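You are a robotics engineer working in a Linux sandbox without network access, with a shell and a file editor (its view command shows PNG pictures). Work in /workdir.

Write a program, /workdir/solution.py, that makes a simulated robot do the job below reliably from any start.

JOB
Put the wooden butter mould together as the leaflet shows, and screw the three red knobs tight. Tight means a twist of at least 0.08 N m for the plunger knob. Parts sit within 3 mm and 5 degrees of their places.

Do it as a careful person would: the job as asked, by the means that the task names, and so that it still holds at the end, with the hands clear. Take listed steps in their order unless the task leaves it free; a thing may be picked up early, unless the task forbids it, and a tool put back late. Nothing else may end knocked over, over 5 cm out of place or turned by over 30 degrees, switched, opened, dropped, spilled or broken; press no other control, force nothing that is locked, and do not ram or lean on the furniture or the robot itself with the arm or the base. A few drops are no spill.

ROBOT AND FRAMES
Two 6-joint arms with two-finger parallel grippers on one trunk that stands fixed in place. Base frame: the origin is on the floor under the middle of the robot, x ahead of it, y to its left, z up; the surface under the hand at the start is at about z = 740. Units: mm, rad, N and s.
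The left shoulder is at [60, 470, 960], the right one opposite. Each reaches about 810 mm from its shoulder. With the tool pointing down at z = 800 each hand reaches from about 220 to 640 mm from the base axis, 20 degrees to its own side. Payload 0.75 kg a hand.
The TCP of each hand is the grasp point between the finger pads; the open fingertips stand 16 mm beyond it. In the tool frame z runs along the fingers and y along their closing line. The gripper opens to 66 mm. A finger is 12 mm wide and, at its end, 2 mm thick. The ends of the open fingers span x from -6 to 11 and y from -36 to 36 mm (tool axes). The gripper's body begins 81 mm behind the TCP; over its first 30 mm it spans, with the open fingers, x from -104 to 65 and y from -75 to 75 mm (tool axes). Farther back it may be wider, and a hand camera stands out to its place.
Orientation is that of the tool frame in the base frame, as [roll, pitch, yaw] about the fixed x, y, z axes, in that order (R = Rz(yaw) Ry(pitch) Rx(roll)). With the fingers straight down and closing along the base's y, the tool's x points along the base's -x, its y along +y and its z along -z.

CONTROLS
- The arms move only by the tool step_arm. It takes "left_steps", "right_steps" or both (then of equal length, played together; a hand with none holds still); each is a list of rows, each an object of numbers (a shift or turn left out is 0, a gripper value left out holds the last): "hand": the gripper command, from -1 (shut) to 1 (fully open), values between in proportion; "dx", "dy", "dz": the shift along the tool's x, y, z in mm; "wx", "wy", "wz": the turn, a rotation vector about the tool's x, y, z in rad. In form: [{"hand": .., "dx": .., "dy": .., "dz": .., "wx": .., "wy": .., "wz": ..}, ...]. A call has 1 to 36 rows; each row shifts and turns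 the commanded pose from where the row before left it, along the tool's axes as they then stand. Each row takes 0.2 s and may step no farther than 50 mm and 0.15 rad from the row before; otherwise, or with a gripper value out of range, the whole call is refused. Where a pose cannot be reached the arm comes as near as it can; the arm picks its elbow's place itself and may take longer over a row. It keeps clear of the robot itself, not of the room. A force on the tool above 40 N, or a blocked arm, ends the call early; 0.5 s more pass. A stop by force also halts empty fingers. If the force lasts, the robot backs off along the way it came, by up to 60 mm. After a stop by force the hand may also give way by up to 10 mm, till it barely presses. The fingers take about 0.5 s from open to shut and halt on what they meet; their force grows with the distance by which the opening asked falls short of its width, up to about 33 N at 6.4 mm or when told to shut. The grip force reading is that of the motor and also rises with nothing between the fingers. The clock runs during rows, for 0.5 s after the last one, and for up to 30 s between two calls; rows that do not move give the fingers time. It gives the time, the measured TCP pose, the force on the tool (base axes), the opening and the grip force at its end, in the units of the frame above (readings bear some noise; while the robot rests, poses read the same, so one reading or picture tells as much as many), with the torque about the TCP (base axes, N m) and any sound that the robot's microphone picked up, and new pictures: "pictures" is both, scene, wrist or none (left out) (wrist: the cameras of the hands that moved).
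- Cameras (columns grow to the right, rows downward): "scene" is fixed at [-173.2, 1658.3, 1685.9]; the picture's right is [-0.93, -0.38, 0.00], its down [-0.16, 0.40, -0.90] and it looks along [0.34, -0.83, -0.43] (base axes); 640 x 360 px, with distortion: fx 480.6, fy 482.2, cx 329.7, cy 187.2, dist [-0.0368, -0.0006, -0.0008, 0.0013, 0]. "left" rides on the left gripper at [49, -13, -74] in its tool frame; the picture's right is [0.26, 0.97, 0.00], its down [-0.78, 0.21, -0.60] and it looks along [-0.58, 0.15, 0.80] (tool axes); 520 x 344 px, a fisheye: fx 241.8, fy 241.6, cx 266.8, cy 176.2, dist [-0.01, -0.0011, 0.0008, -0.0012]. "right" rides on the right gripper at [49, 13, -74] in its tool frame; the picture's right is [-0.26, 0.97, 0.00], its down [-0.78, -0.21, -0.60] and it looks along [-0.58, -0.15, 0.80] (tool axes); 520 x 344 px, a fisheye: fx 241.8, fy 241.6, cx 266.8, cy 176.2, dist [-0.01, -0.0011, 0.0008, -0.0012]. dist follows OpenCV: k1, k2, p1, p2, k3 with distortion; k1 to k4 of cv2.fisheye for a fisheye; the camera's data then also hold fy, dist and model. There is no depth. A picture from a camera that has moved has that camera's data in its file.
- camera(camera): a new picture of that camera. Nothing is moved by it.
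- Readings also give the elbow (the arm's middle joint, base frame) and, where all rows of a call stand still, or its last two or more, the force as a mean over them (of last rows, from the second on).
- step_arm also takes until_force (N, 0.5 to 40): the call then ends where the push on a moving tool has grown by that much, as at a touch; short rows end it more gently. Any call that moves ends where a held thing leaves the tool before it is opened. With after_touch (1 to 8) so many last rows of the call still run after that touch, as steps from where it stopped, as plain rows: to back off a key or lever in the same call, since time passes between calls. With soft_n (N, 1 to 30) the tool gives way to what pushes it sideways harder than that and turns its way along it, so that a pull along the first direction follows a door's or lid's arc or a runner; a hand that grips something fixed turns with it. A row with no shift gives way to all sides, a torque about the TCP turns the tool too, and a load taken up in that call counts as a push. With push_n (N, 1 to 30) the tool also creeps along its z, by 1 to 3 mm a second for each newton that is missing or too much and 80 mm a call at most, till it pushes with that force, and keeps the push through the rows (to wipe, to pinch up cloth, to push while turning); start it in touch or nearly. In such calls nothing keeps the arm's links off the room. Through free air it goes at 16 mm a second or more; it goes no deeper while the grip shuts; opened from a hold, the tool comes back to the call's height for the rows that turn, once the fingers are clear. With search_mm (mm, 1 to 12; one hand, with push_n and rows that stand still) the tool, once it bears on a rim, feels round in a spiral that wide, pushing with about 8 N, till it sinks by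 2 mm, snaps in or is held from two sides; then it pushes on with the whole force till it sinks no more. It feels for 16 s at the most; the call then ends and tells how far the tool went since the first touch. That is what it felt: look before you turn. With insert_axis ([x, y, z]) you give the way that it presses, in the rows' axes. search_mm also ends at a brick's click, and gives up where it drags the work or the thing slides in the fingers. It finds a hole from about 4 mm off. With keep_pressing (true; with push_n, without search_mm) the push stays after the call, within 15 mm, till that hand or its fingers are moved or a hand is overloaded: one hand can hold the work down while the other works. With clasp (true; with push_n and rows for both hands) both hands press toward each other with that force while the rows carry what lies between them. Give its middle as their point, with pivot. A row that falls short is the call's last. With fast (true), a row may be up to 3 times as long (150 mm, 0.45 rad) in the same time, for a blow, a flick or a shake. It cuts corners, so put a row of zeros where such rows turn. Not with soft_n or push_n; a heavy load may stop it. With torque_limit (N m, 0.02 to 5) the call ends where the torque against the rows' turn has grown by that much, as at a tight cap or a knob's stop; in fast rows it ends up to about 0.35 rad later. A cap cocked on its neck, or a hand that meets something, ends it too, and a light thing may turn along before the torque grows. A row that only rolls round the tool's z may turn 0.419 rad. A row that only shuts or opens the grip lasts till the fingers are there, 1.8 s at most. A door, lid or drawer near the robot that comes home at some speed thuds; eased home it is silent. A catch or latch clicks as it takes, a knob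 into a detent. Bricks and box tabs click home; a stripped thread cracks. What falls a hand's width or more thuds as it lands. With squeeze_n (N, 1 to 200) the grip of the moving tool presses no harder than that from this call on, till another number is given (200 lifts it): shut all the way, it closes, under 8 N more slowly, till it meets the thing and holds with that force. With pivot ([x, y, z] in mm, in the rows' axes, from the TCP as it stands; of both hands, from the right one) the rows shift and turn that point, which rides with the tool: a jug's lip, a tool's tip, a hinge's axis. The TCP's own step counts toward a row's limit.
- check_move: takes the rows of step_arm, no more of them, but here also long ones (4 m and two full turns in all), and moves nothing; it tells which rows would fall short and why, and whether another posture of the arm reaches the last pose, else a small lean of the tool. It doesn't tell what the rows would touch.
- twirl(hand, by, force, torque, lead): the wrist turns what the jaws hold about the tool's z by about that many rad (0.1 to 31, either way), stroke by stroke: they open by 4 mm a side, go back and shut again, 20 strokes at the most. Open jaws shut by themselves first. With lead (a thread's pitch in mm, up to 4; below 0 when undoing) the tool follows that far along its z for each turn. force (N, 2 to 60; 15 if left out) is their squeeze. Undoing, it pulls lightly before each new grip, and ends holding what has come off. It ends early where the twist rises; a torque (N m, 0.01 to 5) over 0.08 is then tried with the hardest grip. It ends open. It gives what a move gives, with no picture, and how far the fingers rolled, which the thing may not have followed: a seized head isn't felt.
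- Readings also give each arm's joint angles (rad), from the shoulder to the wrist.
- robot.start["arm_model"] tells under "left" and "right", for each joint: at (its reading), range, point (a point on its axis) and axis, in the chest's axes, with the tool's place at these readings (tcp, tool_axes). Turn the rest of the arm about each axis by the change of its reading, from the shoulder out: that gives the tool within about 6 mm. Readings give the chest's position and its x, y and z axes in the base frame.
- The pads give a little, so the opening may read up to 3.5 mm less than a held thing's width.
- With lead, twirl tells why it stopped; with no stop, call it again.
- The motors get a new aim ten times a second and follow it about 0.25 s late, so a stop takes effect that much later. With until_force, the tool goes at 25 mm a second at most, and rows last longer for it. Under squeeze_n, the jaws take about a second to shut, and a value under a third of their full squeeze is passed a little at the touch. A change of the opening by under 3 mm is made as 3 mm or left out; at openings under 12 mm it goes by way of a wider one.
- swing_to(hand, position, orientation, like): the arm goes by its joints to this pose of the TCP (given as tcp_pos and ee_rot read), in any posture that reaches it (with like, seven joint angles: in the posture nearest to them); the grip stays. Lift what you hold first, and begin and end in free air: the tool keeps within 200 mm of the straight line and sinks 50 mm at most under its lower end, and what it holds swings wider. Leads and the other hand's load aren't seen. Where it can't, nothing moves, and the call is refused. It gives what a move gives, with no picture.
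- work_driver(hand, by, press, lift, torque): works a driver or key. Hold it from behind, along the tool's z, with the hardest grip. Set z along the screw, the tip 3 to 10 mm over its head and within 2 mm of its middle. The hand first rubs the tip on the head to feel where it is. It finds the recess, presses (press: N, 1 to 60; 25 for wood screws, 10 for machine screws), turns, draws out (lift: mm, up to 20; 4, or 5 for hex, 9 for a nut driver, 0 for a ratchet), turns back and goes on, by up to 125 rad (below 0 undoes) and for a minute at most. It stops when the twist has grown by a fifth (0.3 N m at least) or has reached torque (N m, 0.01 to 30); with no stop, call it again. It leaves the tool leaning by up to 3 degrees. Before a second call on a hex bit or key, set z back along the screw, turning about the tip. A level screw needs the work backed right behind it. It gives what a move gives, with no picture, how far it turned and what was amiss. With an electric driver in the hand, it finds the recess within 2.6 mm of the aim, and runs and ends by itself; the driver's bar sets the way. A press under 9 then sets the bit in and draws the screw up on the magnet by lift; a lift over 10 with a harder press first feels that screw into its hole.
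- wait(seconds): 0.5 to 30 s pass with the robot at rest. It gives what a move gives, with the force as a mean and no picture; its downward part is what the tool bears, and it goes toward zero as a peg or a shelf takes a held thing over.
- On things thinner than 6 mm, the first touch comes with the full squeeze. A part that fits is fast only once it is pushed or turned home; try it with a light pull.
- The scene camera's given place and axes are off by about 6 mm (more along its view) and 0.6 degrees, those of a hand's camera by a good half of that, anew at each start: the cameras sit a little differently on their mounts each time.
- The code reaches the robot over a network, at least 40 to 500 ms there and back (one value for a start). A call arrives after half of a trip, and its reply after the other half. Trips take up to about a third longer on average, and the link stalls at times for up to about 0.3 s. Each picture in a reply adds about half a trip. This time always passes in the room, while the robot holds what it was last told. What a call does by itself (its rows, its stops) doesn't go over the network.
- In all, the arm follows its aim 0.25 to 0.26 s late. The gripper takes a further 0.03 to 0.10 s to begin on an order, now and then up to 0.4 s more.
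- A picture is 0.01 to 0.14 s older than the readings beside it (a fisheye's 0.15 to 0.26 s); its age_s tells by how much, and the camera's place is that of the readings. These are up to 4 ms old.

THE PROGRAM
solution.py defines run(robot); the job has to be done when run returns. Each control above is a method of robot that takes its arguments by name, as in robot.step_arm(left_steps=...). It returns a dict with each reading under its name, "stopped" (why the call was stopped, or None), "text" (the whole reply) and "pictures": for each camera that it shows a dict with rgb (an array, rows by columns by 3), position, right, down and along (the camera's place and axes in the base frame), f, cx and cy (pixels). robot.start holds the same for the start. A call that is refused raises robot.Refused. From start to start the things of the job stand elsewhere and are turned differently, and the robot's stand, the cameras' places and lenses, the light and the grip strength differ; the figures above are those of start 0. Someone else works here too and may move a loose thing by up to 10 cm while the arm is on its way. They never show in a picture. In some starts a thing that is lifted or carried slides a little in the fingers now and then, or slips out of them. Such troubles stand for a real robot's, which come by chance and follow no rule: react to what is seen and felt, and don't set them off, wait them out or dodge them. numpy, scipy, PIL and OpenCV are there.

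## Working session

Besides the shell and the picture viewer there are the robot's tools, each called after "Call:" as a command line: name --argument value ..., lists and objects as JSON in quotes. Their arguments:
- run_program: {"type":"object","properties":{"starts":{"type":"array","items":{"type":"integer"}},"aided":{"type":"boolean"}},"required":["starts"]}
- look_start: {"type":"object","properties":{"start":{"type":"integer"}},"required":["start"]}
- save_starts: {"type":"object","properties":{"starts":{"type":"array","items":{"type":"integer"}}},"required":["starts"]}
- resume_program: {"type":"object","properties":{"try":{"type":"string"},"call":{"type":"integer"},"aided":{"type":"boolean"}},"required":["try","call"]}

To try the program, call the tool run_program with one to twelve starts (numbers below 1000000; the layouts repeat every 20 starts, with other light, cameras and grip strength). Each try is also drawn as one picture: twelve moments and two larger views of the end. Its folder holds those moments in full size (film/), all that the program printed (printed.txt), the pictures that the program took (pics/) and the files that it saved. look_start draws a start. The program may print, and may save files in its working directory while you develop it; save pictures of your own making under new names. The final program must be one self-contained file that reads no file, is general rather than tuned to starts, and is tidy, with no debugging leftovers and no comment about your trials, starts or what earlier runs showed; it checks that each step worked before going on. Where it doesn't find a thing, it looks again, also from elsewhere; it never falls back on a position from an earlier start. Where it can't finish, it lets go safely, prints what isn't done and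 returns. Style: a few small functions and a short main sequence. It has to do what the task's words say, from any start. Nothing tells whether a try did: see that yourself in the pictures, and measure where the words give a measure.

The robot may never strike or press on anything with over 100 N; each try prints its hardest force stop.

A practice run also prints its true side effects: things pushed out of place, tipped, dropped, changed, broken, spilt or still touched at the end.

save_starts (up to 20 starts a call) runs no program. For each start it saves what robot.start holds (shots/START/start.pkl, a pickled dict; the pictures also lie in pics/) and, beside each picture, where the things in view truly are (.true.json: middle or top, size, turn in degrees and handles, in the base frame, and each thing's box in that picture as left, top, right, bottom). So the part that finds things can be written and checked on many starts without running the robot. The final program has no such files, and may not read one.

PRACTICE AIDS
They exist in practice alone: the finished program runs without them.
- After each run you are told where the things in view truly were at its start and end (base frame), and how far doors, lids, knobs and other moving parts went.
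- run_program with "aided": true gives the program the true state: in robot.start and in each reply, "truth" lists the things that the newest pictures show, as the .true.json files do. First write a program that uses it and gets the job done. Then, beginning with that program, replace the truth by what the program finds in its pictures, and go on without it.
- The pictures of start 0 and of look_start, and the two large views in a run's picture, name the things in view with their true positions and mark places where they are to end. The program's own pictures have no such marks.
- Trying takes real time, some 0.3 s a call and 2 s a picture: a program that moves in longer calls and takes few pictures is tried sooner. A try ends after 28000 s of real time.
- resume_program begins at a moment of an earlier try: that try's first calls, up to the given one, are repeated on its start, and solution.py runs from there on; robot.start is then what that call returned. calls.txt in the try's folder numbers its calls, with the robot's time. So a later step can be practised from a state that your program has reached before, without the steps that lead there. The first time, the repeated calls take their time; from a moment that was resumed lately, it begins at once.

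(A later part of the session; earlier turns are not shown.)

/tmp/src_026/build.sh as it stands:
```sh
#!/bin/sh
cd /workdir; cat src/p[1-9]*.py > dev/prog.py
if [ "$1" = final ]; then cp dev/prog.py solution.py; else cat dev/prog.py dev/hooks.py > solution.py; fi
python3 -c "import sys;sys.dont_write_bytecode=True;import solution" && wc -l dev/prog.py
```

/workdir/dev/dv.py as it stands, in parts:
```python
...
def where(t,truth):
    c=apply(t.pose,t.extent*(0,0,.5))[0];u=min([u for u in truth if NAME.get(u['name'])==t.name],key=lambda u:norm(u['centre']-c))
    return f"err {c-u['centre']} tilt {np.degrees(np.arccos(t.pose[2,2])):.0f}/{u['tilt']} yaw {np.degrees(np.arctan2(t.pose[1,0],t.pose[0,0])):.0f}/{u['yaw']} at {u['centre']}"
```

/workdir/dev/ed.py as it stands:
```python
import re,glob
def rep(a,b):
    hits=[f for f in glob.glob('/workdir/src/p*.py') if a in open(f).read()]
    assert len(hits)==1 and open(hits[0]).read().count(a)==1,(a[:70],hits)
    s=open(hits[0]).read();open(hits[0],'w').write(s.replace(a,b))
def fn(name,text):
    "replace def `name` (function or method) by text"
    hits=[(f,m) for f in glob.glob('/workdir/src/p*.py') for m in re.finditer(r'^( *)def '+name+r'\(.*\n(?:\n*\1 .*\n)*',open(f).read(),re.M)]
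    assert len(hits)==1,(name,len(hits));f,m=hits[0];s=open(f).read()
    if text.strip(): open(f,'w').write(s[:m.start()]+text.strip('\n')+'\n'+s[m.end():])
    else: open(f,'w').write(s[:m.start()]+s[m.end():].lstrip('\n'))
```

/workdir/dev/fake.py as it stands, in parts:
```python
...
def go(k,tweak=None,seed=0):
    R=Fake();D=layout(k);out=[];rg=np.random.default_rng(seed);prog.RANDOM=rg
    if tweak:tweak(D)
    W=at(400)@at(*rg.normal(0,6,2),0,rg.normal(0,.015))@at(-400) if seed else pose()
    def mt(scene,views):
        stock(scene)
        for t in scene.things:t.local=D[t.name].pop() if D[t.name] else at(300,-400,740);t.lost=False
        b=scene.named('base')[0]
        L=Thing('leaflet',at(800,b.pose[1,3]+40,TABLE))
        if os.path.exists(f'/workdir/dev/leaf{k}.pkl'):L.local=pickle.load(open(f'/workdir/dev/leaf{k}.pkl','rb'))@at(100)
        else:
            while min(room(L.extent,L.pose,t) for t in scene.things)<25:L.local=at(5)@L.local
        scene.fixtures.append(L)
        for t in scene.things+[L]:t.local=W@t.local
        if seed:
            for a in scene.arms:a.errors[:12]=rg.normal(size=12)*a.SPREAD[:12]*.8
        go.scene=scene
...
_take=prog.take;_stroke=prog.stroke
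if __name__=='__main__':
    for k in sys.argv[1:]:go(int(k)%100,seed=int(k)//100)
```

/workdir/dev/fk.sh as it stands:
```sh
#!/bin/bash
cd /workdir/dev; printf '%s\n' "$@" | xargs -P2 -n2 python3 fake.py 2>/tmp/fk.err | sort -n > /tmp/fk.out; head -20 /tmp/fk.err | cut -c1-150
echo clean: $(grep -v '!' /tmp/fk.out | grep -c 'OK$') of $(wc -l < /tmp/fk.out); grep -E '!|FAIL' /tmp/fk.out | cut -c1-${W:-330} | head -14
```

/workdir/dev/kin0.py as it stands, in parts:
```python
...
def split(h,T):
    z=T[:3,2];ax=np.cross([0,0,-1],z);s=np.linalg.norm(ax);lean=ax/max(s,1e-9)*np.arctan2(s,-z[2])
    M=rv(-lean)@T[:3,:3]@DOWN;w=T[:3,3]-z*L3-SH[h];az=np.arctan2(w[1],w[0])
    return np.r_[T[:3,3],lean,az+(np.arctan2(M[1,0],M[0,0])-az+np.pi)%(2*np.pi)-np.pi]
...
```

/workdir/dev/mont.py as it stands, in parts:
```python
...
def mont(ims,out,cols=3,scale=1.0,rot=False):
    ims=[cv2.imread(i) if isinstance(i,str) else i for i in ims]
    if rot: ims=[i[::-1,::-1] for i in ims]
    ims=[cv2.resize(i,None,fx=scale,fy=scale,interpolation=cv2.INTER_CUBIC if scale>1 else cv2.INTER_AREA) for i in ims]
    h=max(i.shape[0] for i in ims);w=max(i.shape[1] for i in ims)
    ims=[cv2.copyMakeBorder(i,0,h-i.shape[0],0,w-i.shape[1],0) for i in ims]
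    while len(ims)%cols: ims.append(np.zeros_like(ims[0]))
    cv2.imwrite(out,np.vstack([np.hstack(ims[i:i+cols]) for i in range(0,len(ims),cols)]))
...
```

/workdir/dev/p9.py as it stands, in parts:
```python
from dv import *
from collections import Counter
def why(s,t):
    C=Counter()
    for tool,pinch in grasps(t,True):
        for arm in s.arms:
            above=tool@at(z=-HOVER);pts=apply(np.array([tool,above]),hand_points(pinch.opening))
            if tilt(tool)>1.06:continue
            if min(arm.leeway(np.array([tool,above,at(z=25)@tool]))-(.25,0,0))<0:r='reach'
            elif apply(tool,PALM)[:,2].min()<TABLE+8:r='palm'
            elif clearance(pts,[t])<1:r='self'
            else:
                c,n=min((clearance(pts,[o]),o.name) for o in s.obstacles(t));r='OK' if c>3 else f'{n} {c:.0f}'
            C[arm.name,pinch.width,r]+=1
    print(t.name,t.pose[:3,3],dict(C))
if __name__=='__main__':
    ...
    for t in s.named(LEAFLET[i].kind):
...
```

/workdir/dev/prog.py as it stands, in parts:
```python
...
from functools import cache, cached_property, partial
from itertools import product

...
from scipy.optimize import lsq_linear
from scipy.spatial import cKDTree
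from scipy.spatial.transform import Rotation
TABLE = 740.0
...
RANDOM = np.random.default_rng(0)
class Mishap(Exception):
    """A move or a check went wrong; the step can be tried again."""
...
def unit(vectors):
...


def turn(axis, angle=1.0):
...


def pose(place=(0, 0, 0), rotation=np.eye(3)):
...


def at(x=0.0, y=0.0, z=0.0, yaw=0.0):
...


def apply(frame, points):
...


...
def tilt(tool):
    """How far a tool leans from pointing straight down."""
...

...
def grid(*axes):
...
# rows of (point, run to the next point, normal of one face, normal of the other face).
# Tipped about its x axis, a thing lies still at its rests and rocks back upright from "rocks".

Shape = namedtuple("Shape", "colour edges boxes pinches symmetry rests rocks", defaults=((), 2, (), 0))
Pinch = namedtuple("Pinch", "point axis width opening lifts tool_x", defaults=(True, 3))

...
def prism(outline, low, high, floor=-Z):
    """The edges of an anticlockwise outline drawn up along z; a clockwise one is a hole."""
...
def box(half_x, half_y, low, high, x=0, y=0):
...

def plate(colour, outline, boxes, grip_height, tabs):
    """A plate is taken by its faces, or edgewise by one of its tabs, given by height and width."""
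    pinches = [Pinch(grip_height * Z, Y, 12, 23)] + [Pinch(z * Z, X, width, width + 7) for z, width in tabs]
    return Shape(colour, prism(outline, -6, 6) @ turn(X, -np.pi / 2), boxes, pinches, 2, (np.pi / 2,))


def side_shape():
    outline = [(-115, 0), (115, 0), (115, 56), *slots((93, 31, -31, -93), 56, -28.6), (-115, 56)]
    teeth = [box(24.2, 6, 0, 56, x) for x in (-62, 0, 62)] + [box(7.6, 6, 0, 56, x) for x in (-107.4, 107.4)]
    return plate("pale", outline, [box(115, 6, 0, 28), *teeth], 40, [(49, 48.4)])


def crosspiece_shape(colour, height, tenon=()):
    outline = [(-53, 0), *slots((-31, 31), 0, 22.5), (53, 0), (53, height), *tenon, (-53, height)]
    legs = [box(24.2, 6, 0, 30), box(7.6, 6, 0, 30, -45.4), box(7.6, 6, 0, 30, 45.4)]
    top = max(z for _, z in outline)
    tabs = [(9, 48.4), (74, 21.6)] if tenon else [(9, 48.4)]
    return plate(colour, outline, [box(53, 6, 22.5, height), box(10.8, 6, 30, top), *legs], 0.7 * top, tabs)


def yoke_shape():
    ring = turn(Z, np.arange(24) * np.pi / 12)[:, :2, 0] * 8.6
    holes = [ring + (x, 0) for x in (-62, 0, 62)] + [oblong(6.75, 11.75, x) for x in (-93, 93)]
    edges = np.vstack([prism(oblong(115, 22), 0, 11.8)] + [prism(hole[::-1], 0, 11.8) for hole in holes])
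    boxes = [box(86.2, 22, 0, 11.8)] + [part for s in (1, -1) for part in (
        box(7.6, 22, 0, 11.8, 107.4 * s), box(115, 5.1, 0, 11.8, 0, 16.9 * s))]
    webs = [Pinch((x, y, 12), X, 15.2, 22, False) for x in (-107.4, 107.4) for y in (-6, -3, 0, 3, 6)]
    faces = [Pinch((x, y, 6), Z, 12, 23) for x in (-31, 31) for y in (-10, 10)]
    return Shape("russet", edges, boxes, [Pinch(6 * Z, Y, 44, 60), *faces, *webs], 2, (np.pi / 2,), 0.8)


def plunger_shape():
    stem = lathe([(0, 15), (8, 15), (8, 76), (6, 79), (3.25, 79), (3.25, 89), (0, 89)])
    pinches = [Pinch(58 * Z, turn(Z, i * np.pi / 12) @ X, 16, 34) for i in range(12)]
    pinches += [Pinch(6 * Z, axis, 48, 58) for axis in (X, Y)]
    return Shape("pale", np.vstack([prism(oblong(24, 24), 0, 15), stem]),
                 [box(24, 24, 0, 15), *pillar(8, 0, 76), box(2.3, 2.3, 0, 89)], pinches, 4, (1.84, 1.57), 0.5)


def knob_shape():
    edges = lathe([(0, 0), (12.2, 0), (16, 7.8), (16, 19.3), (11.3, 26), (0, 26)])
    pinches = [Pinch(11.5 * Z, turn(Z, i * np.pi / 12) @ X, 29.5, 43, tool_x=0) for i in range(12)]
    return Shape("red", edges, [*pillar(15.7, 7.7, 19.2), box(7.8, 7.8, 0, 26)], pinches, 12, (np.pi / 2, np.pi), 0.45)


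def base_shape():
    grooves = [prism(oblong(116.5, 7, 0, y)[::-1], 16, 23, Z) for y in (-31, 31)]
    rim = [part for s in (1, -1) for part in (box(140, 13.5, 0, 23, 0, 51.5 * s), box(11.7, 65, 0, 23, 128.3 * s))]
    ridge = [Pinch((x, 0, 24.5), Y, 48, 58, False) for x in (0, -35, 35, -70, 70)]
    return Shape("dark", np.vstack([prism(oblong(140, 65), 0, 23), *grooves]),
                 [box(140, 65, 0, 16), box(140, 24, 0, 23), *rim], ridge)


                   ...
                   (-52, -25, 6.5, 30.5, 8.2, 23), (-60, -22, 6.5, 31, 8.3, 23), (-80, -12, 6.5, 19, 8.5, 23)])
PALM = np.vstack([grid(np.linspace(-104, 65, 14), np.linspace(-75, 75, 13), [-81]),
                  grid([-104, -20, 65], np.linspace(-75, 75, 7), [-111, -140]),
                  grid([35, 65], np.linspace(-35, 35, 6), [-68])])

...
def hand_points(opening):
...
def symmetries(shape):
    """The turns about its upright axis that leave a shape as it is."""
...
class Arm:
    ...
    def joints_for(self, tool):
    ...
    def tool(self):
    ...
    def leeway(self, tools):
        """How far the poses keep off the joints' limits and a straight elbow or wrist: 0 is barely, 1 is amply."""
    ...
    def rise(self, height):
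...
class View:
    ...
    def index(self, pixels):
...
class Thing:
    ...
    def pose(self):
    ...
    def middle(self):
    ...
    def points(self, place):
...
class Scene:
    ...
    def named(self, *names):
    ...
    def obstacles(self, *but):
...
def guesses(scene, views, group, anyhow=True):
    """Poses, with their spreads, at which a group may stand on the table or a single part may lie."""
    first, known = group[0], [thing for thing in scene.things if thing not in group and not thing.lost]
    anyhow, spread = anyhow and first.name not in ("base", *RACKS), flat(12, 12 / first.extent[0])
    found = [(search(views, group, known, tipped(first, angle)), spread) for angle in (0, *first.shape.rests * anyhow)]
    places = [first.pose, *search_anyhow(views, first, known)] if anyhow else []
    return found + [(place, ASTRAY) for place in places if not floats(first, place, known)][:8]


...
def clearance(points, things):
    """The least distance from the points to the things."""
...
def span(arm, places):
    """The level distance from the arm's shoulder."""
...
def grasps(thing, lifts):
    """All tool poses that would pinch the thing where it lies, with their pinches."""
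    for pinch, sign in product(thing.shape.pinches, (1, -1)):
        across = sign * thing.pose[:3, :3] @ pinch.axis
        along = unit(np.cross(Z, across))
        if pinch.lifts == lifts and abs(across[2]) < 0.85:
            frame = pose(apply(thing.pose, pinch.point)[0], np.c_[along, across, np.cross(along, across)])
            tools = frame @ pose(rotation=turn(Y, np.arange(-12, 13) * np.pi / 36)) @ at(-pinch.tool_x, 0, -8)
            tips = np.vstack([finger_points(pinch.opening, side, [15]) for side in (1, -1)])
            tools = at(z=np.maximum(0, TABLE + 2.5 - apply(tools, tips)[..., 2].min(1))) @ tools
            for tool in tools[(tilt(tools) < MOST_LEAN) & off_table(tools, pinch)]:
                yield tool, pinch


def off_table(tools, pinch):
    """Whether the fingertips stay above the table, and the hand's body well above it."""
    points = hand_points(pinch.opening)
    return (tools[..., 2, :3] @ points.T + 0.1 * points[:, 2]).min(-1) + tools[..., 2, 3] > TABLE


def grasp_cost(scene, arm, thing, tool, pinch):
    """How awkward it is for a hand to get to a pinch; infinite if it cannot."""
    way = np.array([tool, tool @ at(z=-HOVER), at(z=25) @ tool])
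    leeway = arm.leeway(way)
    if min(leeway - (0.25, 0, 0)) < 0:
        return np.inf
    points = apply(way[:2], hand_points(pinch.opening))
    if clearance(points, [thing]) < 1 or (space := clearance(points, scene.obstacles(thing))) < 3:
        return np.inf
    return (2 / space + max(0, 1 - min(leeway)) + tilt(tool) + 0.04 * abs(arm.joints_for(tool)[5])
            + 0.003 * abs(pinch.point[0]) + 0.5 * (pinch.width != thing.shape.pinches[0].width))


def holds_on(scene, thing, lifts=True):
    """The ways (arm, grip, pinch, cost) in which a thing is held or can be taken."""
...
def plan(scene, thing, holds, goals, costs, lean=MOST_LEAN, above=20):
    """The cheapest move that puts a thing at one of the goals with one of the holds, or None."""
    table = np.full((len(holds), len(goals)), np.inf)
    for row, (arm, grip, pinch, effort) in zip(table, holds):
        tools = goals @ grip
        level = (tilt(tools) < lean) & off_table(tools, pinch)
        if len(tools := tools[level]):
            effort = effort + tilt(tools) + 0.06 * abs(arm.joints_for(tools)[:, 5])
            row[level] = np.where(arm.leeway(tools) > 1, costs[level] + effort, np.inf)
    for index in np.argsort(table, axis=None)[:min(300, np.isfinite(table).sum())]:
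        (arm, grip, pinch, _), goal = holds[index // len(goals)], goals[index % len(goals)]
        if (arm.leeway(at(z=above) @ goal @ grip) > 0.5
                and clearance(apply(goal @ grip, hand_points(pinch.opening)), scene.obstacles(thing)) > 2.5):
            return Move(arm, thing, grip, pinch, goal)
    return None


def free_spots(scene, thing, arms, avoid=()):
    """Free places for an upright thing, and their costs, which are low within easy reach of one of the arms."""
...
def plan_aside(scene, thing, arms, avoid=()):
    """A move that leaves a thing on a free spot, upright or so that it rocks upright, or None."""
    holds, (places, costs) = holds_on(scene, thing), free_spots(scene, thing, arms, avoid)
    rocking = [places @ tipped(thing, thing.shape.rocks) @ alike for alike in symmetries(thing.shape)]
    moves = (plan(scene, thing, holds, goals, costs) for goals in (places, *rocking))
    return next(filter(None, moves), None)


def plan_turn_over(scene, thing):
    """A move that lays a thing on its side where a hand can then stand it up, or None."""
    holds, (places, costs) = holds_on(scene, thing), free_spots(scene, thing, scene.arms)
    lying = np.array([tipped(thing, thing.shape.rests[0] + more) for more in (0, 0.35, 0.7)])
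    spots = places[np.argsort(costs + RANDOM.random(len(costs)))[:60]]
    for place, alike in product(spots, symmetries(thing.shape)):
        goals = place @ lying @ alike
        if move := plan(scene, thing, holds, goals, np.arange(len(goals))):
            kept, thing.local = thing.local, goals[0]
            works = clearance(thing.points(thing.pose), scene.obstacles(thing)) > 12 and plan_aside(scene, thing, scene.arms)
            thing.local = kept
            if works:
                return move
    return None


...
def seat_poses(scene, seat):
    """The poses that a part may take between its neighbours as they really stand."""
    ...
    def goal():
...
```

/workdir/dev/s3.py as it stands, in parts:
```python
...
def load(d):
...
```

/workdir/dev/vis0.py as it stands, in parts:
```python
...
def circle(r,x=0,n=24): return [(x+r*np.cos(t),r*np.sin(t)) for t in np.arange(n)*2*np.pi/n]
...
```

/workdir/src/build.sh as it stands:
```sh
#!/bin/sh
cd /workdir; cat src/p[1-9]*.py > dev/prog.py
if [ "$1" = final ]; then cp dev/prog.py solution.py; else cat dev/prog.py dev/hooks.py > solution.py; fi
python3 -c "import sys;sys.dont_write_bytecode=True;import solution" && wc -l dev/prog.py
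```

```bash
cd /workdir/src; PYTHONPATH=../dev python3 - <<'E'
from ed import *
rep('''Pinch = namedtuple("Pinch", "point axis width opening lifts tool_x", defaults=(True, 3))''',
'''Pinch = namedtuple("Pinch", "point axis width opening cost lifts spot", defaults=(0, True, (3, 0, 8)))''')
rep('''# Tipped about its x axis, a thing lies still at its rests and rocks back upright from "rocks".
''','''# Tipped about its x axis, a thing lies still at its rests and rocks back upright from "rocks".
# A pinch closes along an axis through a point of the thing, and has that point at a spot of the tool.
''')
rep('''[Pinch(z * Z, X, width, width + 7) for''','''[Pinch(z * Z, X, width, width + 7, 0.5) for''')
rep('''Pinch((x, y, 12), X, 15.2, 22, False)''','''Pinch((x, y, 12), X, 15.2, 22, lifts=False)''')
rep('''Pinch((x, y, 6), Z, 12, 23)''','''Pinch((x, y, 6), Z, 12, 23, 0.5)''')
rep('''Pinch((x, 0, 24.5), Y, 48, 58, False)''','''Pinch((x, 0, 24.5), Y, 48, 58, 0.003 * abs(x), False)''')
rep('''    pinches = [Pinch(58 * Z, turn(Z, i * np.pi / 12) @ X, 16, 34) for i in range(12)]
    pinches += [Pinch(6 * Z, axis, 48, 58) for axis in (X, Y)]
''','''    pinches = [*all_round(58, 16, 34), *all_round(70, 16, 34, cost=0.6, spot=(3.5, 0, 11)),
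               Pinch(6 * Z, X, 48, 58, 0.7), Pinch(6 * Z, Y, 48, 58, 0.7)]
''')
rep('''    pinches = [Pinch(11.5 * Z, turn(Z, i * np.pi / 12) @ X, 29.5, 43, tool_x=0) for i in range(12)]
''','''    pinches = all_round(11.5, 29.5, 43, spot=(0, 0, 8)) + all_round(16, 29.5, 43, cost=1, spot=(3.5, 0, 11.5))
''')
rep('''def plate(''','''def all_round(height, width, opening, **options):
    """Pinches across an upright cylinder."""
    return [Pinch(height * Z, axis, width, opening, **options) for axis in turn(Z, np.arange(12) * np.pi / 12) @ X]


def plate(''')
rep('''@ at(-pinch.tool_x, 0, -8)''','''@ inv(pose(pinch.spot))''')
rep('''    return (2 / space + max(0, 1 - min(leeway)) + tilt(tool) + 0.04 * abs(arm.joints_for(tool)[5])
            + 0.003 * abs(pinch.point[0]) + 0.5 * (pinch.width != thing.shape.pinches[0].width))''',
'''    return pinch.cost + 2 / space + max(0, 1 - min(leeway)) + tilt(tool) + 0.04 * abs(arm.joints_for(tool)[5])''')
E
cd ../dev; sed -i 's/rg.normal(0,6,2),0,rg.normal(0,.015)/rg.normal(0,2,2),0,rg.normal(0,.005)/; s/a.SPREAD\[:12\]\*.8/a.SPREAD[:12]*.9/' fake.py; ../src/build.sh; W=200 ./fk.sh {0,1,2,3,4,5}0{0,1,3,8}; grep -E '^(0|1|3) [01]' /tmp/fk.out
```

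```text
1647 dev/prog.py
clean: 24 of 24
0 0 31 489 1901 baL0~(309,-44,0) siL0 siL5 diR0 diR0 enR5 enR5 plL0 plL30_ plL15 plL60_ plL0 yoL20~ yoL0 knR0 knR0 knR40_ knR0 OK
0 1 30 490 1970 baL0~(309,-42,0) siL0 siL5 diR0 diR0 enR5 enR5 plL0 plL30_ plL15 plL55_ plL0 yoL20~ yoL0 knR0 knR0 knR40_ knR0 OK
1 0 21 443 1732 baL0~(332,-20,27) siL0 siL0 diR0 diR0 enR0 enR15 plL20 plL20 plL25 yoL20~ yoL0 knR0 knR0 knR45_ knR0 OK
1 1 20 458 1829 baL0~(308,-18,-45) siL0 siL0 diR0 diR0 enR0 enR15 plL20 plL20 plL25 yoL20~ yoL0 knR0 knR0 knR45_ knR0 OK
3 0 28 489 2035 baL0~(309,-41,36) siL5 siL0 diR0 diR10 enR20 enR30_ enR5 plL10 plL0 plL35_ plL0 yoL5~ yoL0 knR0 knR0 knL50_ knL0 OK
3 1 22 491 2069 baL0~(309,-39,36) siL5 siL0 diR0 diR10 enR20 enR30_ enR5 plL10 plL0 plL35_ plL0 yoL10~ yoL0 knR0 knR0 knL50_ knL0 OK
```

```bash
cd /workdir; for r in runs/026_start{20,22,23,33} runs/024_start27; do awk '/take \(.knob/{k=1} /take \(.[^k]/{k=0} k&&/took/{print; n=1; next} n&&/m knob/{print; n=0}' $r/trace.txt | cut -c1-120; done
```

```text
[813 t1188]   took 30.0 [-0.61  0.    0.28 -0.   -0.06 -0.  ]
[816 t1194]      m knob True [0.66 0.97 2.49] [ 1.06 -0.18  0.4   0.22  1.37  0.06]
[948 t1376]   took 29.1 [ 0.84  0.    0.39 -0.    0.45 -0.  ]
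[951 t1383]      m knob True [0.64 0.96 2.69] [ 0.73 -0.4  -0.88  0.43  1.14 -0.1 ]
[1161 t1682]   took 30.9 [-0.16  0.   -0.73  0.    0.13  0.  ]
[1165 t1691]      m knob True [0.69 0.72 0.73] [-0.15 -0.07  0.83 -0.08  0.02  0.36]
[1190 t1721]   took 30.9 [-1.58  0.   -0.38  0.    0.52  0.  ]
[1193 t1727]      m knob True [0.6  0.97 0.76] [ 0.39  0.06  0.35 -0.28 -0.24  0.01]
[571 t960]   took 30.6 [-1.29  0.    0.51 -0.    0.58 -0.  ]
[574 t967]      m knob True [0.6  0.97 2.05] [ 0.74  0.05  0.45 -0.54  0.44  0.05]
[722 t1221]   took 30.1 [ 1.09 -0.   -0.42 -0.    0.18 -0.  ]
[725 t1229]      m knob True [0.62 0.96 5.81] [ 1.69 -0.03 -0.08 -0.21  2.19  0.01]
[917 t1541]   took 30.1 [-0.28 -0.   -0.35 -0.   -0.47 -0.  ]
[921 t1549]      m knob True [0.66 0.96 6.37] [-1.21 -0.33  1.94 -0.14 -0.46  0.28]
[953 t1593]   took 31.0 [ 1.95  0.    0.57 -0.   -0.09  0.  ]
[957 t1601]      m knob True [0.63 0.97 2.6 ] [ 1.01 -0.09 -0.55 -0.02  2.   -0.03]
[740 t1077]   took 29.3 [-1.42  0.   -2.02 -0.    0.95 -0.  ]
[743 t1084]      m knob True [0.64 0.97 1.5 ] [ 0.63 -0.19  0.03  0.04  1.53  0.03]
[787 t1152]   took 29.0 [-0.03  0.   -0.66  0.    0.49  0.  ]
[790 t1160]      m knob True [0.59 0.96 6.85] [ 1.62 -0.31 -0.51  0.12  2.96 -0.01]
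[830 t1214]   took 30.6 [-1.96  0.   -0.43 -0.    3.28 -0.  ]
[833 t1217]      m knob True [0.6  0.97 5.04] [ 0.83  0.04  0.51  0.56 -1.49 -0.17]
[577 t777]   took 30.7 [ 1.71 -0.    0.48 -0.    0.32 -0.  ]
[580 t783]      m knob True [0.62 0.97 0.67] [ 0.23 -0.1   0.85 -0.07  0.01  0.02]
[1002 t1215]   took 29.4 [ 0.29  0.    0.48 -0.    0.57 -0.  ]
[1005 t1222]      m knob True [0.65 0.97 2.87] [ 0.89  0.06 -1.41 -0.25  1.1   0.03]
[1194 t1453]   took 30.0 [-1.42 -0.    0.58  0.   -1.77  0.  ]
[1198 t1459]      m knob True [0.67 0.97 0.97] [ 0.55  0.06  0.09 -0.36  0.71  0.08]
[1228 t1489]   took 28.7 [-1.2   0.   -1.66 -0.    0.77 -0.  ]
[1231 t1495]      m knob True [0.65 0.97 1.04] [-0.4   0.21  0.15 -0.45 -0.14 -0.  ]
```

```bash
cd /workdir/dev; cat > mc.py <<'E'
"Monte-Carlo of drops on the table in the dry run: mc.py K..."
import fake
from fake import *
rg=None;log=[];dropped={};state={}
def rest(t,P):
    u=P[2,:3]
    if t.name in('side','divider','end'):
        i=2 if abs(u[2])>.98 else 0 if abs(u[0])>.98 else 1;v=np.eye(3)[i]*np.sign(u[i])
    else:
        a=np.arccos(np.clip(u[2],-1,1));h=unit(u*(1,1,0))
        if t.name=='plunger':h=np.eye(3)[abs(h).argmax()]*np.sign(h[abs(h).argmax()]);a=0 if a<.85 else 1.84
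        elif t.name=='knob':a=0 if a<.7 else np.pi/2 if a<2.1 else np.pi
        else:a=0 if a<1.3 else np.pi/2
        v=h*np.sin(a)+Z*np.cos(a)
    w=P[:3,:3]@v;R=turn(unit(np.cross(w,Z)),np.arccos(np.clip(w[2],-1,1)))@P[:3,:3]
    Q=pose(P[:3,3],R);return at(z=TABLE-t.points(Q)[:,2].min())@Q
OR={'plate':[('F',X,np.pi/2),('F',X,-np.pi/2),('D',X,np.pi),('S',Y,np.pi/2)],'plunger':[('F',X,1.84),('E',X,1.57)],'knob':[('F',X,np.pi/2),('D',X,np.pi)],'yoke':[('E',X,np.pi/2),('U',X,0)]}
t0=prog.take;r0=prog.release;p0=prog.persist
def take(scene,m):
    t0(scene,m);t=m.thing;state['n']+=1
    if m.pinch.lifts and t not in dropped and t.name==state['kind'] and not state['drop']:
        o=OR.get(t.name,OR['plate']);o=o[:3] if t.name=='side' else o;tag,ax,an=o[rg.integers(len(o))];a=t.pose[:2,3];b=m.goal[:2,3]
        while True:
            P=at(*(a+(b-a)*rg.random()**2+rg.normal(0,55,2)),0,rg.uniform(0,6.28))@pose(rotation=turn(ax,an));P=at(z=TABLE-t.points(P)[:,2].min())@P
            if clearance(t.points(P),scene.obstacles(t))>0 and P[1,3]>-570:break
        t.hand=None;t.local=P;dropped[t]=1;state['drop']=f'{t.name}{tag}({t.middle[0]:.0f},{t.middle[1]:.0f})';state['n']=0;state['t']=t;m.arm.rise(60);raise Mishap('DROP')
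def release(scene,t):
    r0(scene,t)
    if t.points(t.pose)[:,2].min()<TABLE+5:t.local=rest(t,t.local)
def persist(scene,step):
    seat=getattr(step,'keywords',{}).get('seat');state.update(kind=seat and seat.kind,drop=None,n=0);c=time.time()
    try:p0(scene,step);r=''
    except Unfinished as e:
        r='FAIL';t=state['t'] if state['drop'] else None
        if t is None:raise
        import copy;keep=[a.robot for a in scene.arms]
        for a in scene.arms:a.robot=None
        pickle.dump((scene,scene.things.index(t)),open(f'/tmp/mc_{state["k"]}_{len(log)}.pkl','wb'));r+=f'#{len(log)}'+str(e)[:8]
        for a,b in zip(scene.arms,keep):a.robot=b
        t.hand=None;t.local=seat_poses(scene,seat)[0];t.support=scene.base;t.place=seat.place;t.lost=False
    if state['drop']:log.append(f"{state['drop']}:{state['n']}{r}"+(f'[{time.time()-c:.0f}s]' if time.time()-c>25 else ''))
fake._take=take;prog.release=release;prog.persist=persist
if __name__=='__main__':
    import io,contextlib
    for k in map(int,sys.argv[1:]):
        rg=np.random.default_rng(k);log.clear();state['k']=k
        with contextlib.redirect_stdout(io.StringIO()) as o:go(k%100,seed=k//100)
        print(k,*log,*[x for x in o.getvalue().split('!') if 'DROP' not in x][1:3],flush=True)
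E
time (printf '%s\n' {100..109} | xargs -P2 -n1 python3 mc.py 2>&1 | cut -c1-420 | head -30)
```

```text
100 sideD(476,192):1 dividerS(446,-86):1 endD(405,-83):1 plungerF(293,277):2 plungerE(750,402):2 plungerE(606,164):3 yokeE(544,77):2 knobD(390,-134):1 knobD(649,-64):4[60s]
101 sideF(364,112):1 dividerS(421,-41):1 endD(466,-17):1 plungerF(605,318):1 plungerE(669,380):2 yokeE(448,26):2 knobF(376,-191):1 knobD(600,-301):4[87s]
102 sideF(604,209):1 dividerF(264,-202):1 Stopped, as no hand can take the divider. Not done: fit the 

103 sideF(507,272):1 dividerF(387,-96):1 Stopped, as no hand can take the divider. Not done: fit the 

105 sideF(448,183):1 dividerD(305,-164):1 Stopped, as no hand can take the divider. Not done: fit the 

106 sideF(275,244):1 dividerS(229,-147):1 Stopped, as no hand can take the divider. Not done: fit the 

104 sideD(529,466):1 Stopped, as a step failed too often. Not done: fit the next 

107 sideF(298,318):1 dividerD(406,-106):1 Stopped, as no hand can take the divider. Not done: fit the 

109 sideF(358,164):1 dividerD(328,-239):1 Stopped, as no hand can take the divider. Not done: fit the 

108 sideF(607,520):1 dividerS(493,-66):1 endF(528,-322):1 plungerE(369,230):1 plungerF(494,260):2 yokeE(585,165):2 knobD(371,-227):1 knobF(588,41):2[84s] Trying again: the right hand has no free way. knR25 knR35_ knR0 OK

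real	7m42.268s
user	13m52.671s
sys	0m11.703s
```

```bash
cd /workdir/dev; python3 - <<'E'
s=open('mc.py').read()
a=s.index('def take');b=s.index('fake._take=take')
s=s[:a]+'''def take(scene,m):
    t0(scene,m);t=m.thing
    if t in dropped:dropped[t][1]+=1
    elif m.pinch.lifts and t.name==state['kind'] and t.name in KINDS:
        o=OR.get(t.name,OR['plate']);o=o[:3] if t.name=='side' else o;tag,ax,an=o[rg.integers(len(o))];a=t.pose[:2,3];b=m.goal[:2,3]
        while True:
            P=at(*(a+(b-a)*rg.random()**2+rg.normal(0,55,2)),0,rg.uniform(0,6.28))@pose(rotation=turn(ax,an));P=at(z=TABLE-t.points(P)[:,2].min())@P
            if clearance(t.points(P),scene.obstacles(t))>0 and P[1,3]>-570:break
        t.hand=None;t.local=P;dropped[t]=[f'{t.name[:2]}{tag}({t.middle[0]:.0f},{t.middle[1]:.0f}):',0,''];m.arm.rise(60);raise Mishap('DROP')
def release(scene,t):
    r0(scene,t)
    if t.points(t.pose)[:,2].min()<TABLE+5:t.local=rest(t,t.local)
def persist(scene,step):
    seat=getattr(step,'keywords',{}).get('seat');state.update(kind=seat and seat.kind);c=time.time()
    left=lambda:[t for t in scene.named(seat.kind) if t.support is not scene.base]
    try:
        if not seat or seat.kind in KINDS:return p0(scene,step)
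        t=left()[0]
    except Unfinished as e:
        t=left()[0];keep=[a.robot for a in scene.arms];i=scene.things.index(t)
        for a in scene.arms:a.robot=None
        pickle.dump((scene,i),open(f'/tmp/mc_{state["k"]}_{i}.pkl','wb'));dropped.setdefault(t,[t.name,0,''])[2]=f'FAIL#{i}'+str(e)[:6]
        for a,b in zip(scene.arms,keep):a.robot=b
    t.hand=None;t.local=seat_poses(scene,seat)[0];t.support=scene.base;t.place=seat.place;t.lost=False
KINDS=os.environ.get('KINDS','side divider end plunger yoke knob').split()
'''+s[b:].replace('log.clear()','dropped.clear();c=time.time()').replace('print(k,*log,','print(k,round(time.time()-c),*["%s%d%s"%tuple(d) for d in dropped.values()],').replace("[x for x in o.getvalue().split('!')","[x[:50].strip() for x in o.getvalue().split('!')")
open('mc.py','w').write(s)
E
cat > mcw.py <<'E'
from p9 import *
s,i=pickle.load(open(f'/tmp/mc_{sys.argv[1]}.pkl','rb'));t=s.things[i];why(s,t);print('up',t.pose[2,:3],'z axis',t.pose[:3,2],[round(span(a,t.pose)) for a in s.arms])
for a,g,p,c in holds_on(s,t)[:int((sys.argv+[0])[2])]:print(a.name,p.width,round(np.degrees(tilt(t.pose@g))),round(np.degrees(tilt(g))),off_table(at(z=TABLE)@g,p))
E
KINDS=divider python3 mc.py 102 103 2>&1 | tail; for f in /tmp/mc_10[23]_*; do python3 mcw.py $(basename $f .pkl | cut -c4-) 12; done
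```

```text
102 77 diF(313,-204):0FAIL#6no han diF(251,-290):0FAIL#5no han
103 103 diD(433,12):0FAIL#6no han diF(406,-123):0FAIL#5no han
divider [ 251.22 -314.35  746.  ] {('left', 48.4, 'reach'): 38, ('right', 48.4, 'reach'): 6, ('right', 48.4, 'OK'): 28, ('right', 48.4, 'self'): 4}
up [0. 1. 0.] z axis [0. 1. 0.] [807, 247]
right 48.4 30 120 False
right 48.4 25 115 False
right 48.4 20 110 False
right 48.4 15 105 False
right 48.4 10 100 False
right 48.4 5 95 False
right 48.4 0 90 False
right 48.4 5 85 False
right 48.4 10 80 False
right 48.4 15 75 False
right 48.4 20 70 False
right 48.4 25 65 False
divider [ 288.63 -202.89  746.  ] {('left', 48.4, 'reach'): 38, ('right', 48.4, 'self'): 4, ('right', 48.4, 'plunger -0'): 2, ('right', 48.4, 'plunger -1'): 2, ('right', 48.4, 'OK'): 15, ('right', 48.4, 'trunk -2'): 1, ('right', 48.4, 'trunk -14'): 1, ('right', 48.4, 'trunk -23'): 1, ('right', 48.4, 'trunk -29'): 1, ('right', 48.4, 'trunk -38'): 1, ('right', 48.4, 'trunk -45'): 1, ('right', 48.4, 'trunk -32'): 1, ('right', 48.4, 'trunk -24'): 1, ('right', 48.4, 'trunk -15'): 1, ('right', 48.4, 'trunk -3'): 1, ('right', 48.4, 'plunger 1'): 2, ('right', 48.4, 'plunger -3'): 1, ('right', 48.4, 'plunger -4'): 1, ('right', 48.4, 'end -5'): 1}
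up [ 0. -1.  0.] z axis [ 1.   -0.05  0.  ] [711, 352]
right 48.4 25 65 False
right 48.4 20 70 False
right 48.4 15 75 False
right 48.4 10 80 False
right 48.4 5 85 False
right 48.4 0 90 False
right 48.4 5 95 False
right 48.4 10 100 False
right 48.4 30 120 False
right 48.4 25 115 False
right 48.4 20 110 False
right 48.4 15 105 False
divider [ 381.58 -125.07  746.  ] {('left', 48.4, 'reach'): 38, ('right', 48.4, 'reach'): 4, ('right', 48.4, 'OK'): 18, ('right', 48.4, 'side -3'): 1, ('right', 48.4, 'side -5'): 3, ('right', 48.4, 'side -4'): 4, ('right', 48.4, 'side -6'): 4, ('right', 48.4, 'base -10'): 2, ('right', 48.4, 'side 3'): 1, ('right', 48.4, 'self'): 1}
up [ 0. -1.  0.] z axis [1.  0.1 0. ] [676, 472]
right 48.4 35 55 False
right 48.4 30 60 False
right 48.4 25 65 False
right 48.4 20 70 False
right 48.4 15 75 False
right 48.4 10 80 False
right 48.4 5 85 False
right 48.4 0 90 False
right 48.4 5 95 False
right 48.4 10 100 False
right 48.4 5 95 False
right 48.4 0 90 False
divider [433.11  11.84 789.  ] {('left', 12, 'reach'): 21, ('right', 12, 'reach'): 33, ('left', 12, 'OK'): 19, ('right', 12, 'side -2'): 1, ('right', 12, 'side -1'): 2, ('right', 12, 'base 2'): 2, ('right', 12, 'base 3'): 1, ('right', 12, 'OK'): 1, ('left', 48.4, 'reach'): 27, ('right', 48.4, 'reach'): 46, ('left', 48.4, 'side -3'): 1, ('left', 48.4, 'side -4'): 2, ('left', 48.4, 'side 1'): 1, ('left', 48.4, 'OK'): 11, ('left', 48.4, 'side 3'): 1, ('left', 48.4, 'side -2'): 1, ('left', 48.4, 'side -5'): 2}
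up [ 0.  0. -1.] z axis [ 0. -0. -1.] [591, 609]
left 12 50 130 False
left 12 45 135 False
left 12 40 140 False
left 12 35 145 False
left 12 30 150 False
left 12 25 155 False
left 12 20 160 False
left 12 15 165 False
left 12 10 170 False
left 12 5 175 False
right 12 5 175 False
left 12 0 180 False
```

```bash
cd /workdir; ls runs/026_start20 | grep -v -E '^(ov_|snap_)' | head; ls runs/026_start20/film; python3 -c "
import cv2,glob
f=sorted(glob.glob('runs/026_start20/film/*'));print([cv2.imread(x).shape for x in f if x.endswith(('png','jpg'))])"; ls runs/*.png | tail -3; cat dev/mont.py
```

```text
calls.txt
film
film.png
log.pkl
pics
printed.txt
solution.py
trace.txt
00_0s.png
01_57s.png
02_130s.png
03_209s.png
04_325s.png
05_496s.png
06_678s.png
07_889s.png
08_1104s.png
09_1361s.png
10_1675s.png
11_1993s.png
[(400, 640, 3), (400, 640, 3), (400, 640, 3), (400, 640, 3), (400, 640, 3), (400, 640, 3), (400, 640, 3), (400, 640, 3), (400, 640, 3), (400, 640, 3), (400, 640, 3), (400, 640, 3)]
import sys,cv2,numpy as np
def mont(ims,out,cols=3,scale=1.0,rot=False):
    ims=[cv2.imread(i) if isinstance(i,str) else i for i in ims]
    if rot: ims=[i[::-1,::-1] for i in ims]
    ims=[cv2.resize(i,None,fx=scale,fy=scale,interpolation=cv2.INTER_CUBIC if scale>1 else cv2.INTER_AREA) for i in ims]
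    h=max(i.shape[0] for i in ims);w=max(i.shape[1] for i in ims)
    ims=[cv2.copyMakeBorder(i,0,h-i.shape[0],0,w-i.shape[1],0) for i in ims]
    while len(ims)%cols: ims.append(np.zeros_like(ims[0]))
    cv2.imwrite(out,np.vstack([np.hstack(ims[i:i+cols]) for i in range(0,len(ims),cols)]))
if __name__=='__main__':
    mont(sys.argv[4:],'/workdir/dev/m.png',int(sys.argv[1]),float(sys.argv[2]),int(sys.argv[3]))ls: cannot access 'runs/*.png': No such file or directory
```

```bash
cd /workdir; python3 dev/mont.py 2 1 0 runs/026_start20/film/0{3,5,6,7}_*.png
```

```text
(no output)
```

View /workdir/dev/m.png

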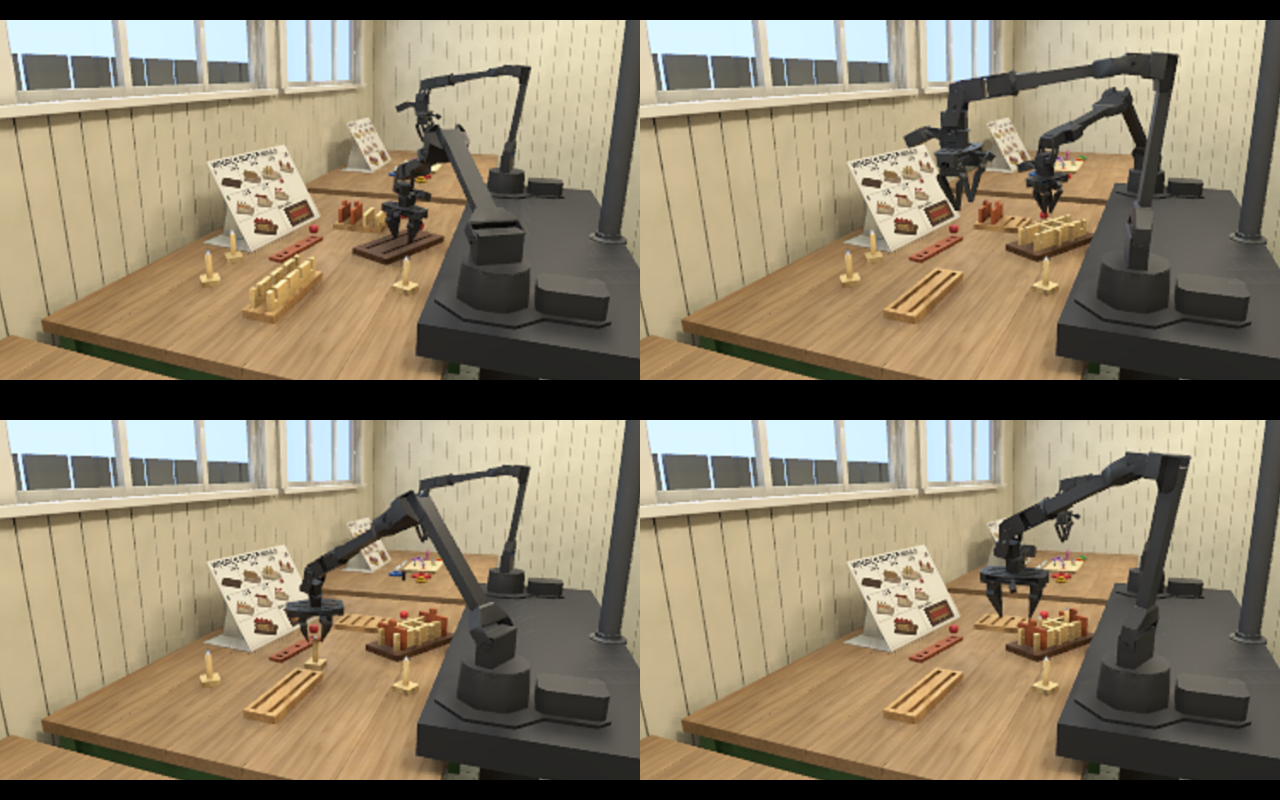

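```bash
cd /workdir/dev; python3 - <<'E'
from dv import *
ims=[]
for k in (0,1,2,3,4,5):
    S=pickle.load(open(f'/workdir/shots/{k}/start.pkl','rb'));p=S['pictures']['scene']
    T=pose(S['left_tcp_pos'],Rotation.from_euler('xyz',S['left_ee_rot']).as_matrix())
    P=apply(T,np.array([(0,33,15),(-104,21,-96),(-66,21,-113),(-104,75,-81),(65,0,-68),(49,-13,-74),(0,75,-81),(0,-33,15)],float))
    R=np.array([p['right'],p['down'],p['along']]);c=(P-p['position'])@R.T
    uv=cv2.projectPoints(c,np.zeros(3),np.zeros(3),np.array([[p['f'],0,p['cx']],[0,p['fy'],p['cy']],[0,0,1]]),np.array(p['dist'],float))[0][:,0]
    x,y=uv[:7].mean(0).astype(int);im=cv2.resize(np.asarray(p['rgb'])[y-40:y+40,x-40:x+40,::-1],None,fx=5,fy=5,interpolation=cv2.INTER_CUBIC);im=np.uint8(255*(im/255)**.6)
    for u in uv:cv2.circle(im,tuple(((u-(x-40,y-40)+.5)*5).astype(int)),3,(0,0,255),-1)
    ims.append(im)
mont(ims,'m.png',3)
E
```

```text
(no output)
```

View /workdir/dev/m.png

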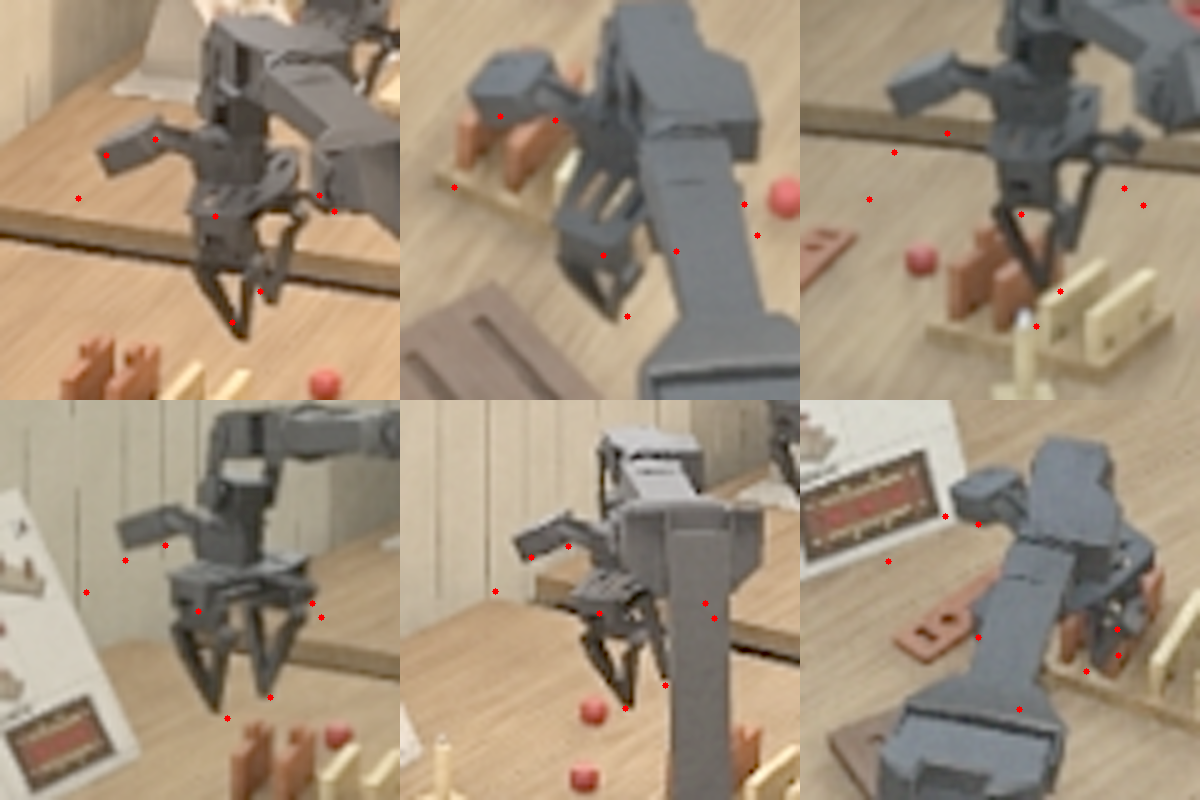

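```bash
cd /workdir/src; PYTHONPATH=../dev python3 - <<'E'
from ed import *
rep('''PALM = np.vstack([grid(np.linspace(-104, 65, 14), np.linspace(-75, 75, 13), [-81]),
                  grid([-104, -20, 65], np.linspace(-75, 75, 7), [-111, -140]),
                  grid([35, 65], np.linspace(-35, 35, 6), [-68])])''',
'''# Points of the hand's body: the fingers' rail, the bracket on one side and the camera on the other.
PALM = np.vstack([grid(np.linspace(-35, 35, 6), np.linspace(-75, 75, 13), [-81]), grid((-35, 35), (-75, 75), [-111]),
                  grid(np.linspace(-105, -49, 5), np.linspace(-24, 24, 5), [-95]), grid([-114], (-24, 24), [-117]),
                  grid([35, 50, 65], np.linspace(-35, 35, 6), [-68])])''')
rep('''# Tipped about its x axis, a thing lies still at its rests and rocks back upright from "rocks".''',
    '''# A thing also lies still when turned by one of its rests, and rocks back upright from the angle "rocks".''')
fn('plate','''
def plate(colour, outline, boxes, tabs, rests):
    """A plate is taken by its faces, or edgewise by a tab, given by height, axis and width."""
    pinches = [Pinch(0.7 * max(z for _, z in outline) * Z, Y, 12, 23)]
    pinches += [Pinch(z * Z, axis, width, width + 7, 0.5) for z, axis, width in tabs]
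    return Shape(colour, prism(outline, -6, 6) @ turn(X, -np.pi / 2), boxes, pinches, 2, rests)
''')
rep('''[box(115, 6, 0, 28), *teeth], 40, [(49, 48.4)])''','''[box(115, 6, 0, 28), *teeth], [(49, X, 48.4), (28, Z, 56)], [LYING])''')
rep('''    top = max(z for _, z in outline)
    tabs = [(9, 48.4), (74, 21.6)] if tenon else [(9, 48.4)]
    return plate(colour, outline, [box(53, 6, 22.5, height), box(10.8, 6, 30, top), *legs], 0.7 * top, tabs)''',
'''    boxes = [box(53, 6, 22.5, height), box(10.8, 6, 30, max(z for _, z in outline)), *legs]
    tabs = [(9, X, 48.4), (74, X, 21.6)] if tenon else [(height / 2, Z, height)]
    return plate(colour, outline, boxes, tabs, [LYING, Y * np.pi / 2])''')
rep('''2, (np.pi / 2,), 0.8)''','''2, [LYING], 0.8)''')
rep('''4, (1.84, 1.57), 0.5)''','''4, [X * 1.84, LYING], 0.5)''')
rep('''12, (np.pi / 2, np.pi), 0.45)''','''12, [LYING, X * np.pi], 0.45)''')
rep('''(3, 0, 8)))
''','''(3, 0, 8)))
LYING = X * np.pi / 2
''')
fn('tipped','''
def tipped(thing, rotation):
    """The pose of a thing that is turned from upright and touches a level surface."""
    place = pose(rotation=turn(rotation))
    return at(z=-thing.points(place)[:, 2].min()) @ place
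''')
rep('''tipped(first, angle)), spread) for angle in (0, *first.shape.rests * anyhow)]''','''tipped(first, rest)), spread) for rest in (0 * X, *first.shape.rests * anyhow)]''')
rep('''tipped(thing, thing.shape.rocks)''','''tipped(thing, X * thing.shape.rocks)''')
fn('plan_turn_over','''
def stands_up(scene, thing, place):
    """Whether a hand could stand a thing up if it lay at this place."""
    kept, thing.local = thing.local, place
    move = plan_aside(scene, thing, scene.arms)
    thing.local = kept
    return bool(move)


def lay_downs(scene, thing):
    """Moves that lay a thing down on a free spot, if need be by letting it topple, each with how it then lies."""
    holds, (places, costs) = holds_on(scene, thing), free_spots(scene, thing, scene.arms)
    for place, rest in product(places[np.argsort(costs + RANDOM.random(len(costs)))[:40]], thing.shape.rests):
        poses = place @ np.array([tipped(thing, rest * (share, 1, 1)) for share in (1, 1.2, 1.45)])
        goals = (poses[:, None] @ symmetries(thing.shape)).reshape(-1, 4, 4)
        if clearance(thing.points(poses), scene.obstacles(thing)) > 12:
            if move := plan(scene, thing, holds, goals, np.arange(len(goals)) // thing.shape.symmetry):
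                yield move, poses[0]


def plan_turn_over(scene, thing):
    """A move that lays a thing where a hand can stand it up next, or at least anew; None if there is none."""
    move = None
    for move, place in islice(lay_downs(scene, thing), 30):
        if stands_up(scene, thing, place):
            break
    return move
''')
rep('''from itertools import product''','''from itertools import islice, product''')
rep('''        tools = goals @ grip
        level = (tilt(tools) < lean) & off_table(tools, pinch)
        if len(tools := tools[level]):
            effort = effort + tilt(tools) + 0.06 * abs(arm.joints_for(tools)[:, 5])
            row[level] = np.where(arm.leeway(tools) > 1, costs[level] + effort, np.inf)''',
'''        level = tilt(goals @ grip) < lean
        if len(tools := goals[level] @ grip):
            effort = effort + tilt(tools) + 0.06 * abs(arm.joints_for(tools)[:, 5])
            row[level] = np.where((arm.leeway(tools) > 1) & off_table(tools, pinch), costs[level] + effort, np.inf)''')
fn('off_table','''
def off_table(tools, pinch):
    """Whether the fingertips stay above the table, and the hand's body well above it."""
    points = hand_points(pinch.opening)
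    points = points[ConvexHull(points).vertices]
    return (tools[..., 2, :3] @ points.T + 0.06 * points[:, 2]).min(-1) + tools[..., 2, 3] > TABLE
''')
rep('''from scipy.spatial import cKDTree''','''from scipy.spatial import ConvexHull, cKDTree''')
E
./build.sh; cd ../dev; rm -f /tmp/mc_*;  time (printf '%s\n' {100..107} | KINDS="side divider end" timeout 550 xargs -P2 -n1 python3 mc.py 2>&1 | cut -c1-320 | head -20)
```

```text
1662 dev/prog.py
101 14 siF(364,112):2 siD(502,267):0FAIL#2no han diS(488,-258):2 diS(456,-22):2 enF(558,-23):3 enF(464,-26):3
100 20 siD(476,192):4 siD(472,106):3 diD(522,-92):3 diF(470,-44):3 enD(644,-226):3 enF(453,-50):3
102 18 siF(604,209):3 siF(414,359):3 diD(255,-277):3 diD(499,-122):4 enS(496,-151):3 enF(539,-20):0FAIL#7no han Trying again: the right hand has no free way. diR3
103 15 siF(507,272):2 siF(425,171):2 diS(411,-71):2 diF(399,-161):3 enF(485,43):2 enD(559,-203):3
105 24 siF(448,183):2 siF(648,353):2FAIL#2a step diF(324,-171):3 diF(522,-10):3 enF(344,-201):1FAIL#8a step enS(493,-28):0FAIL#7a step Trying again: the left hand has no free way. Trying again: the left hand has no free way.
104 37 siD(529,466):0FAIL#3no han siD(552,352):0FAIL#2no han diF(253,-232):5 diS(292,-89):2 enF(541,-228):2FAIL#8a step enD(526,-54):0FAIL#7a step Trying again: the right hand has no free way. diR3 Trying again: the right hand has no free way. diR3
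106 32 siF(275,244):3 siD(481,203):3 diF(277,-159):3FAIL#6a step diS(426,-360):2 enD(239,-210):3 enD(292,-142):3 Trying again: the right hand has no free way. Trying again: the right hand has no free way.
107 25 siF(298,318):3 siF(354,182):2 diS(440,-23):2 diF(373,-267):4 enF(631,-132):3 enF(447,123):2
real	1m37.021s
user	3m8.620s
sys	0m0.752s
```

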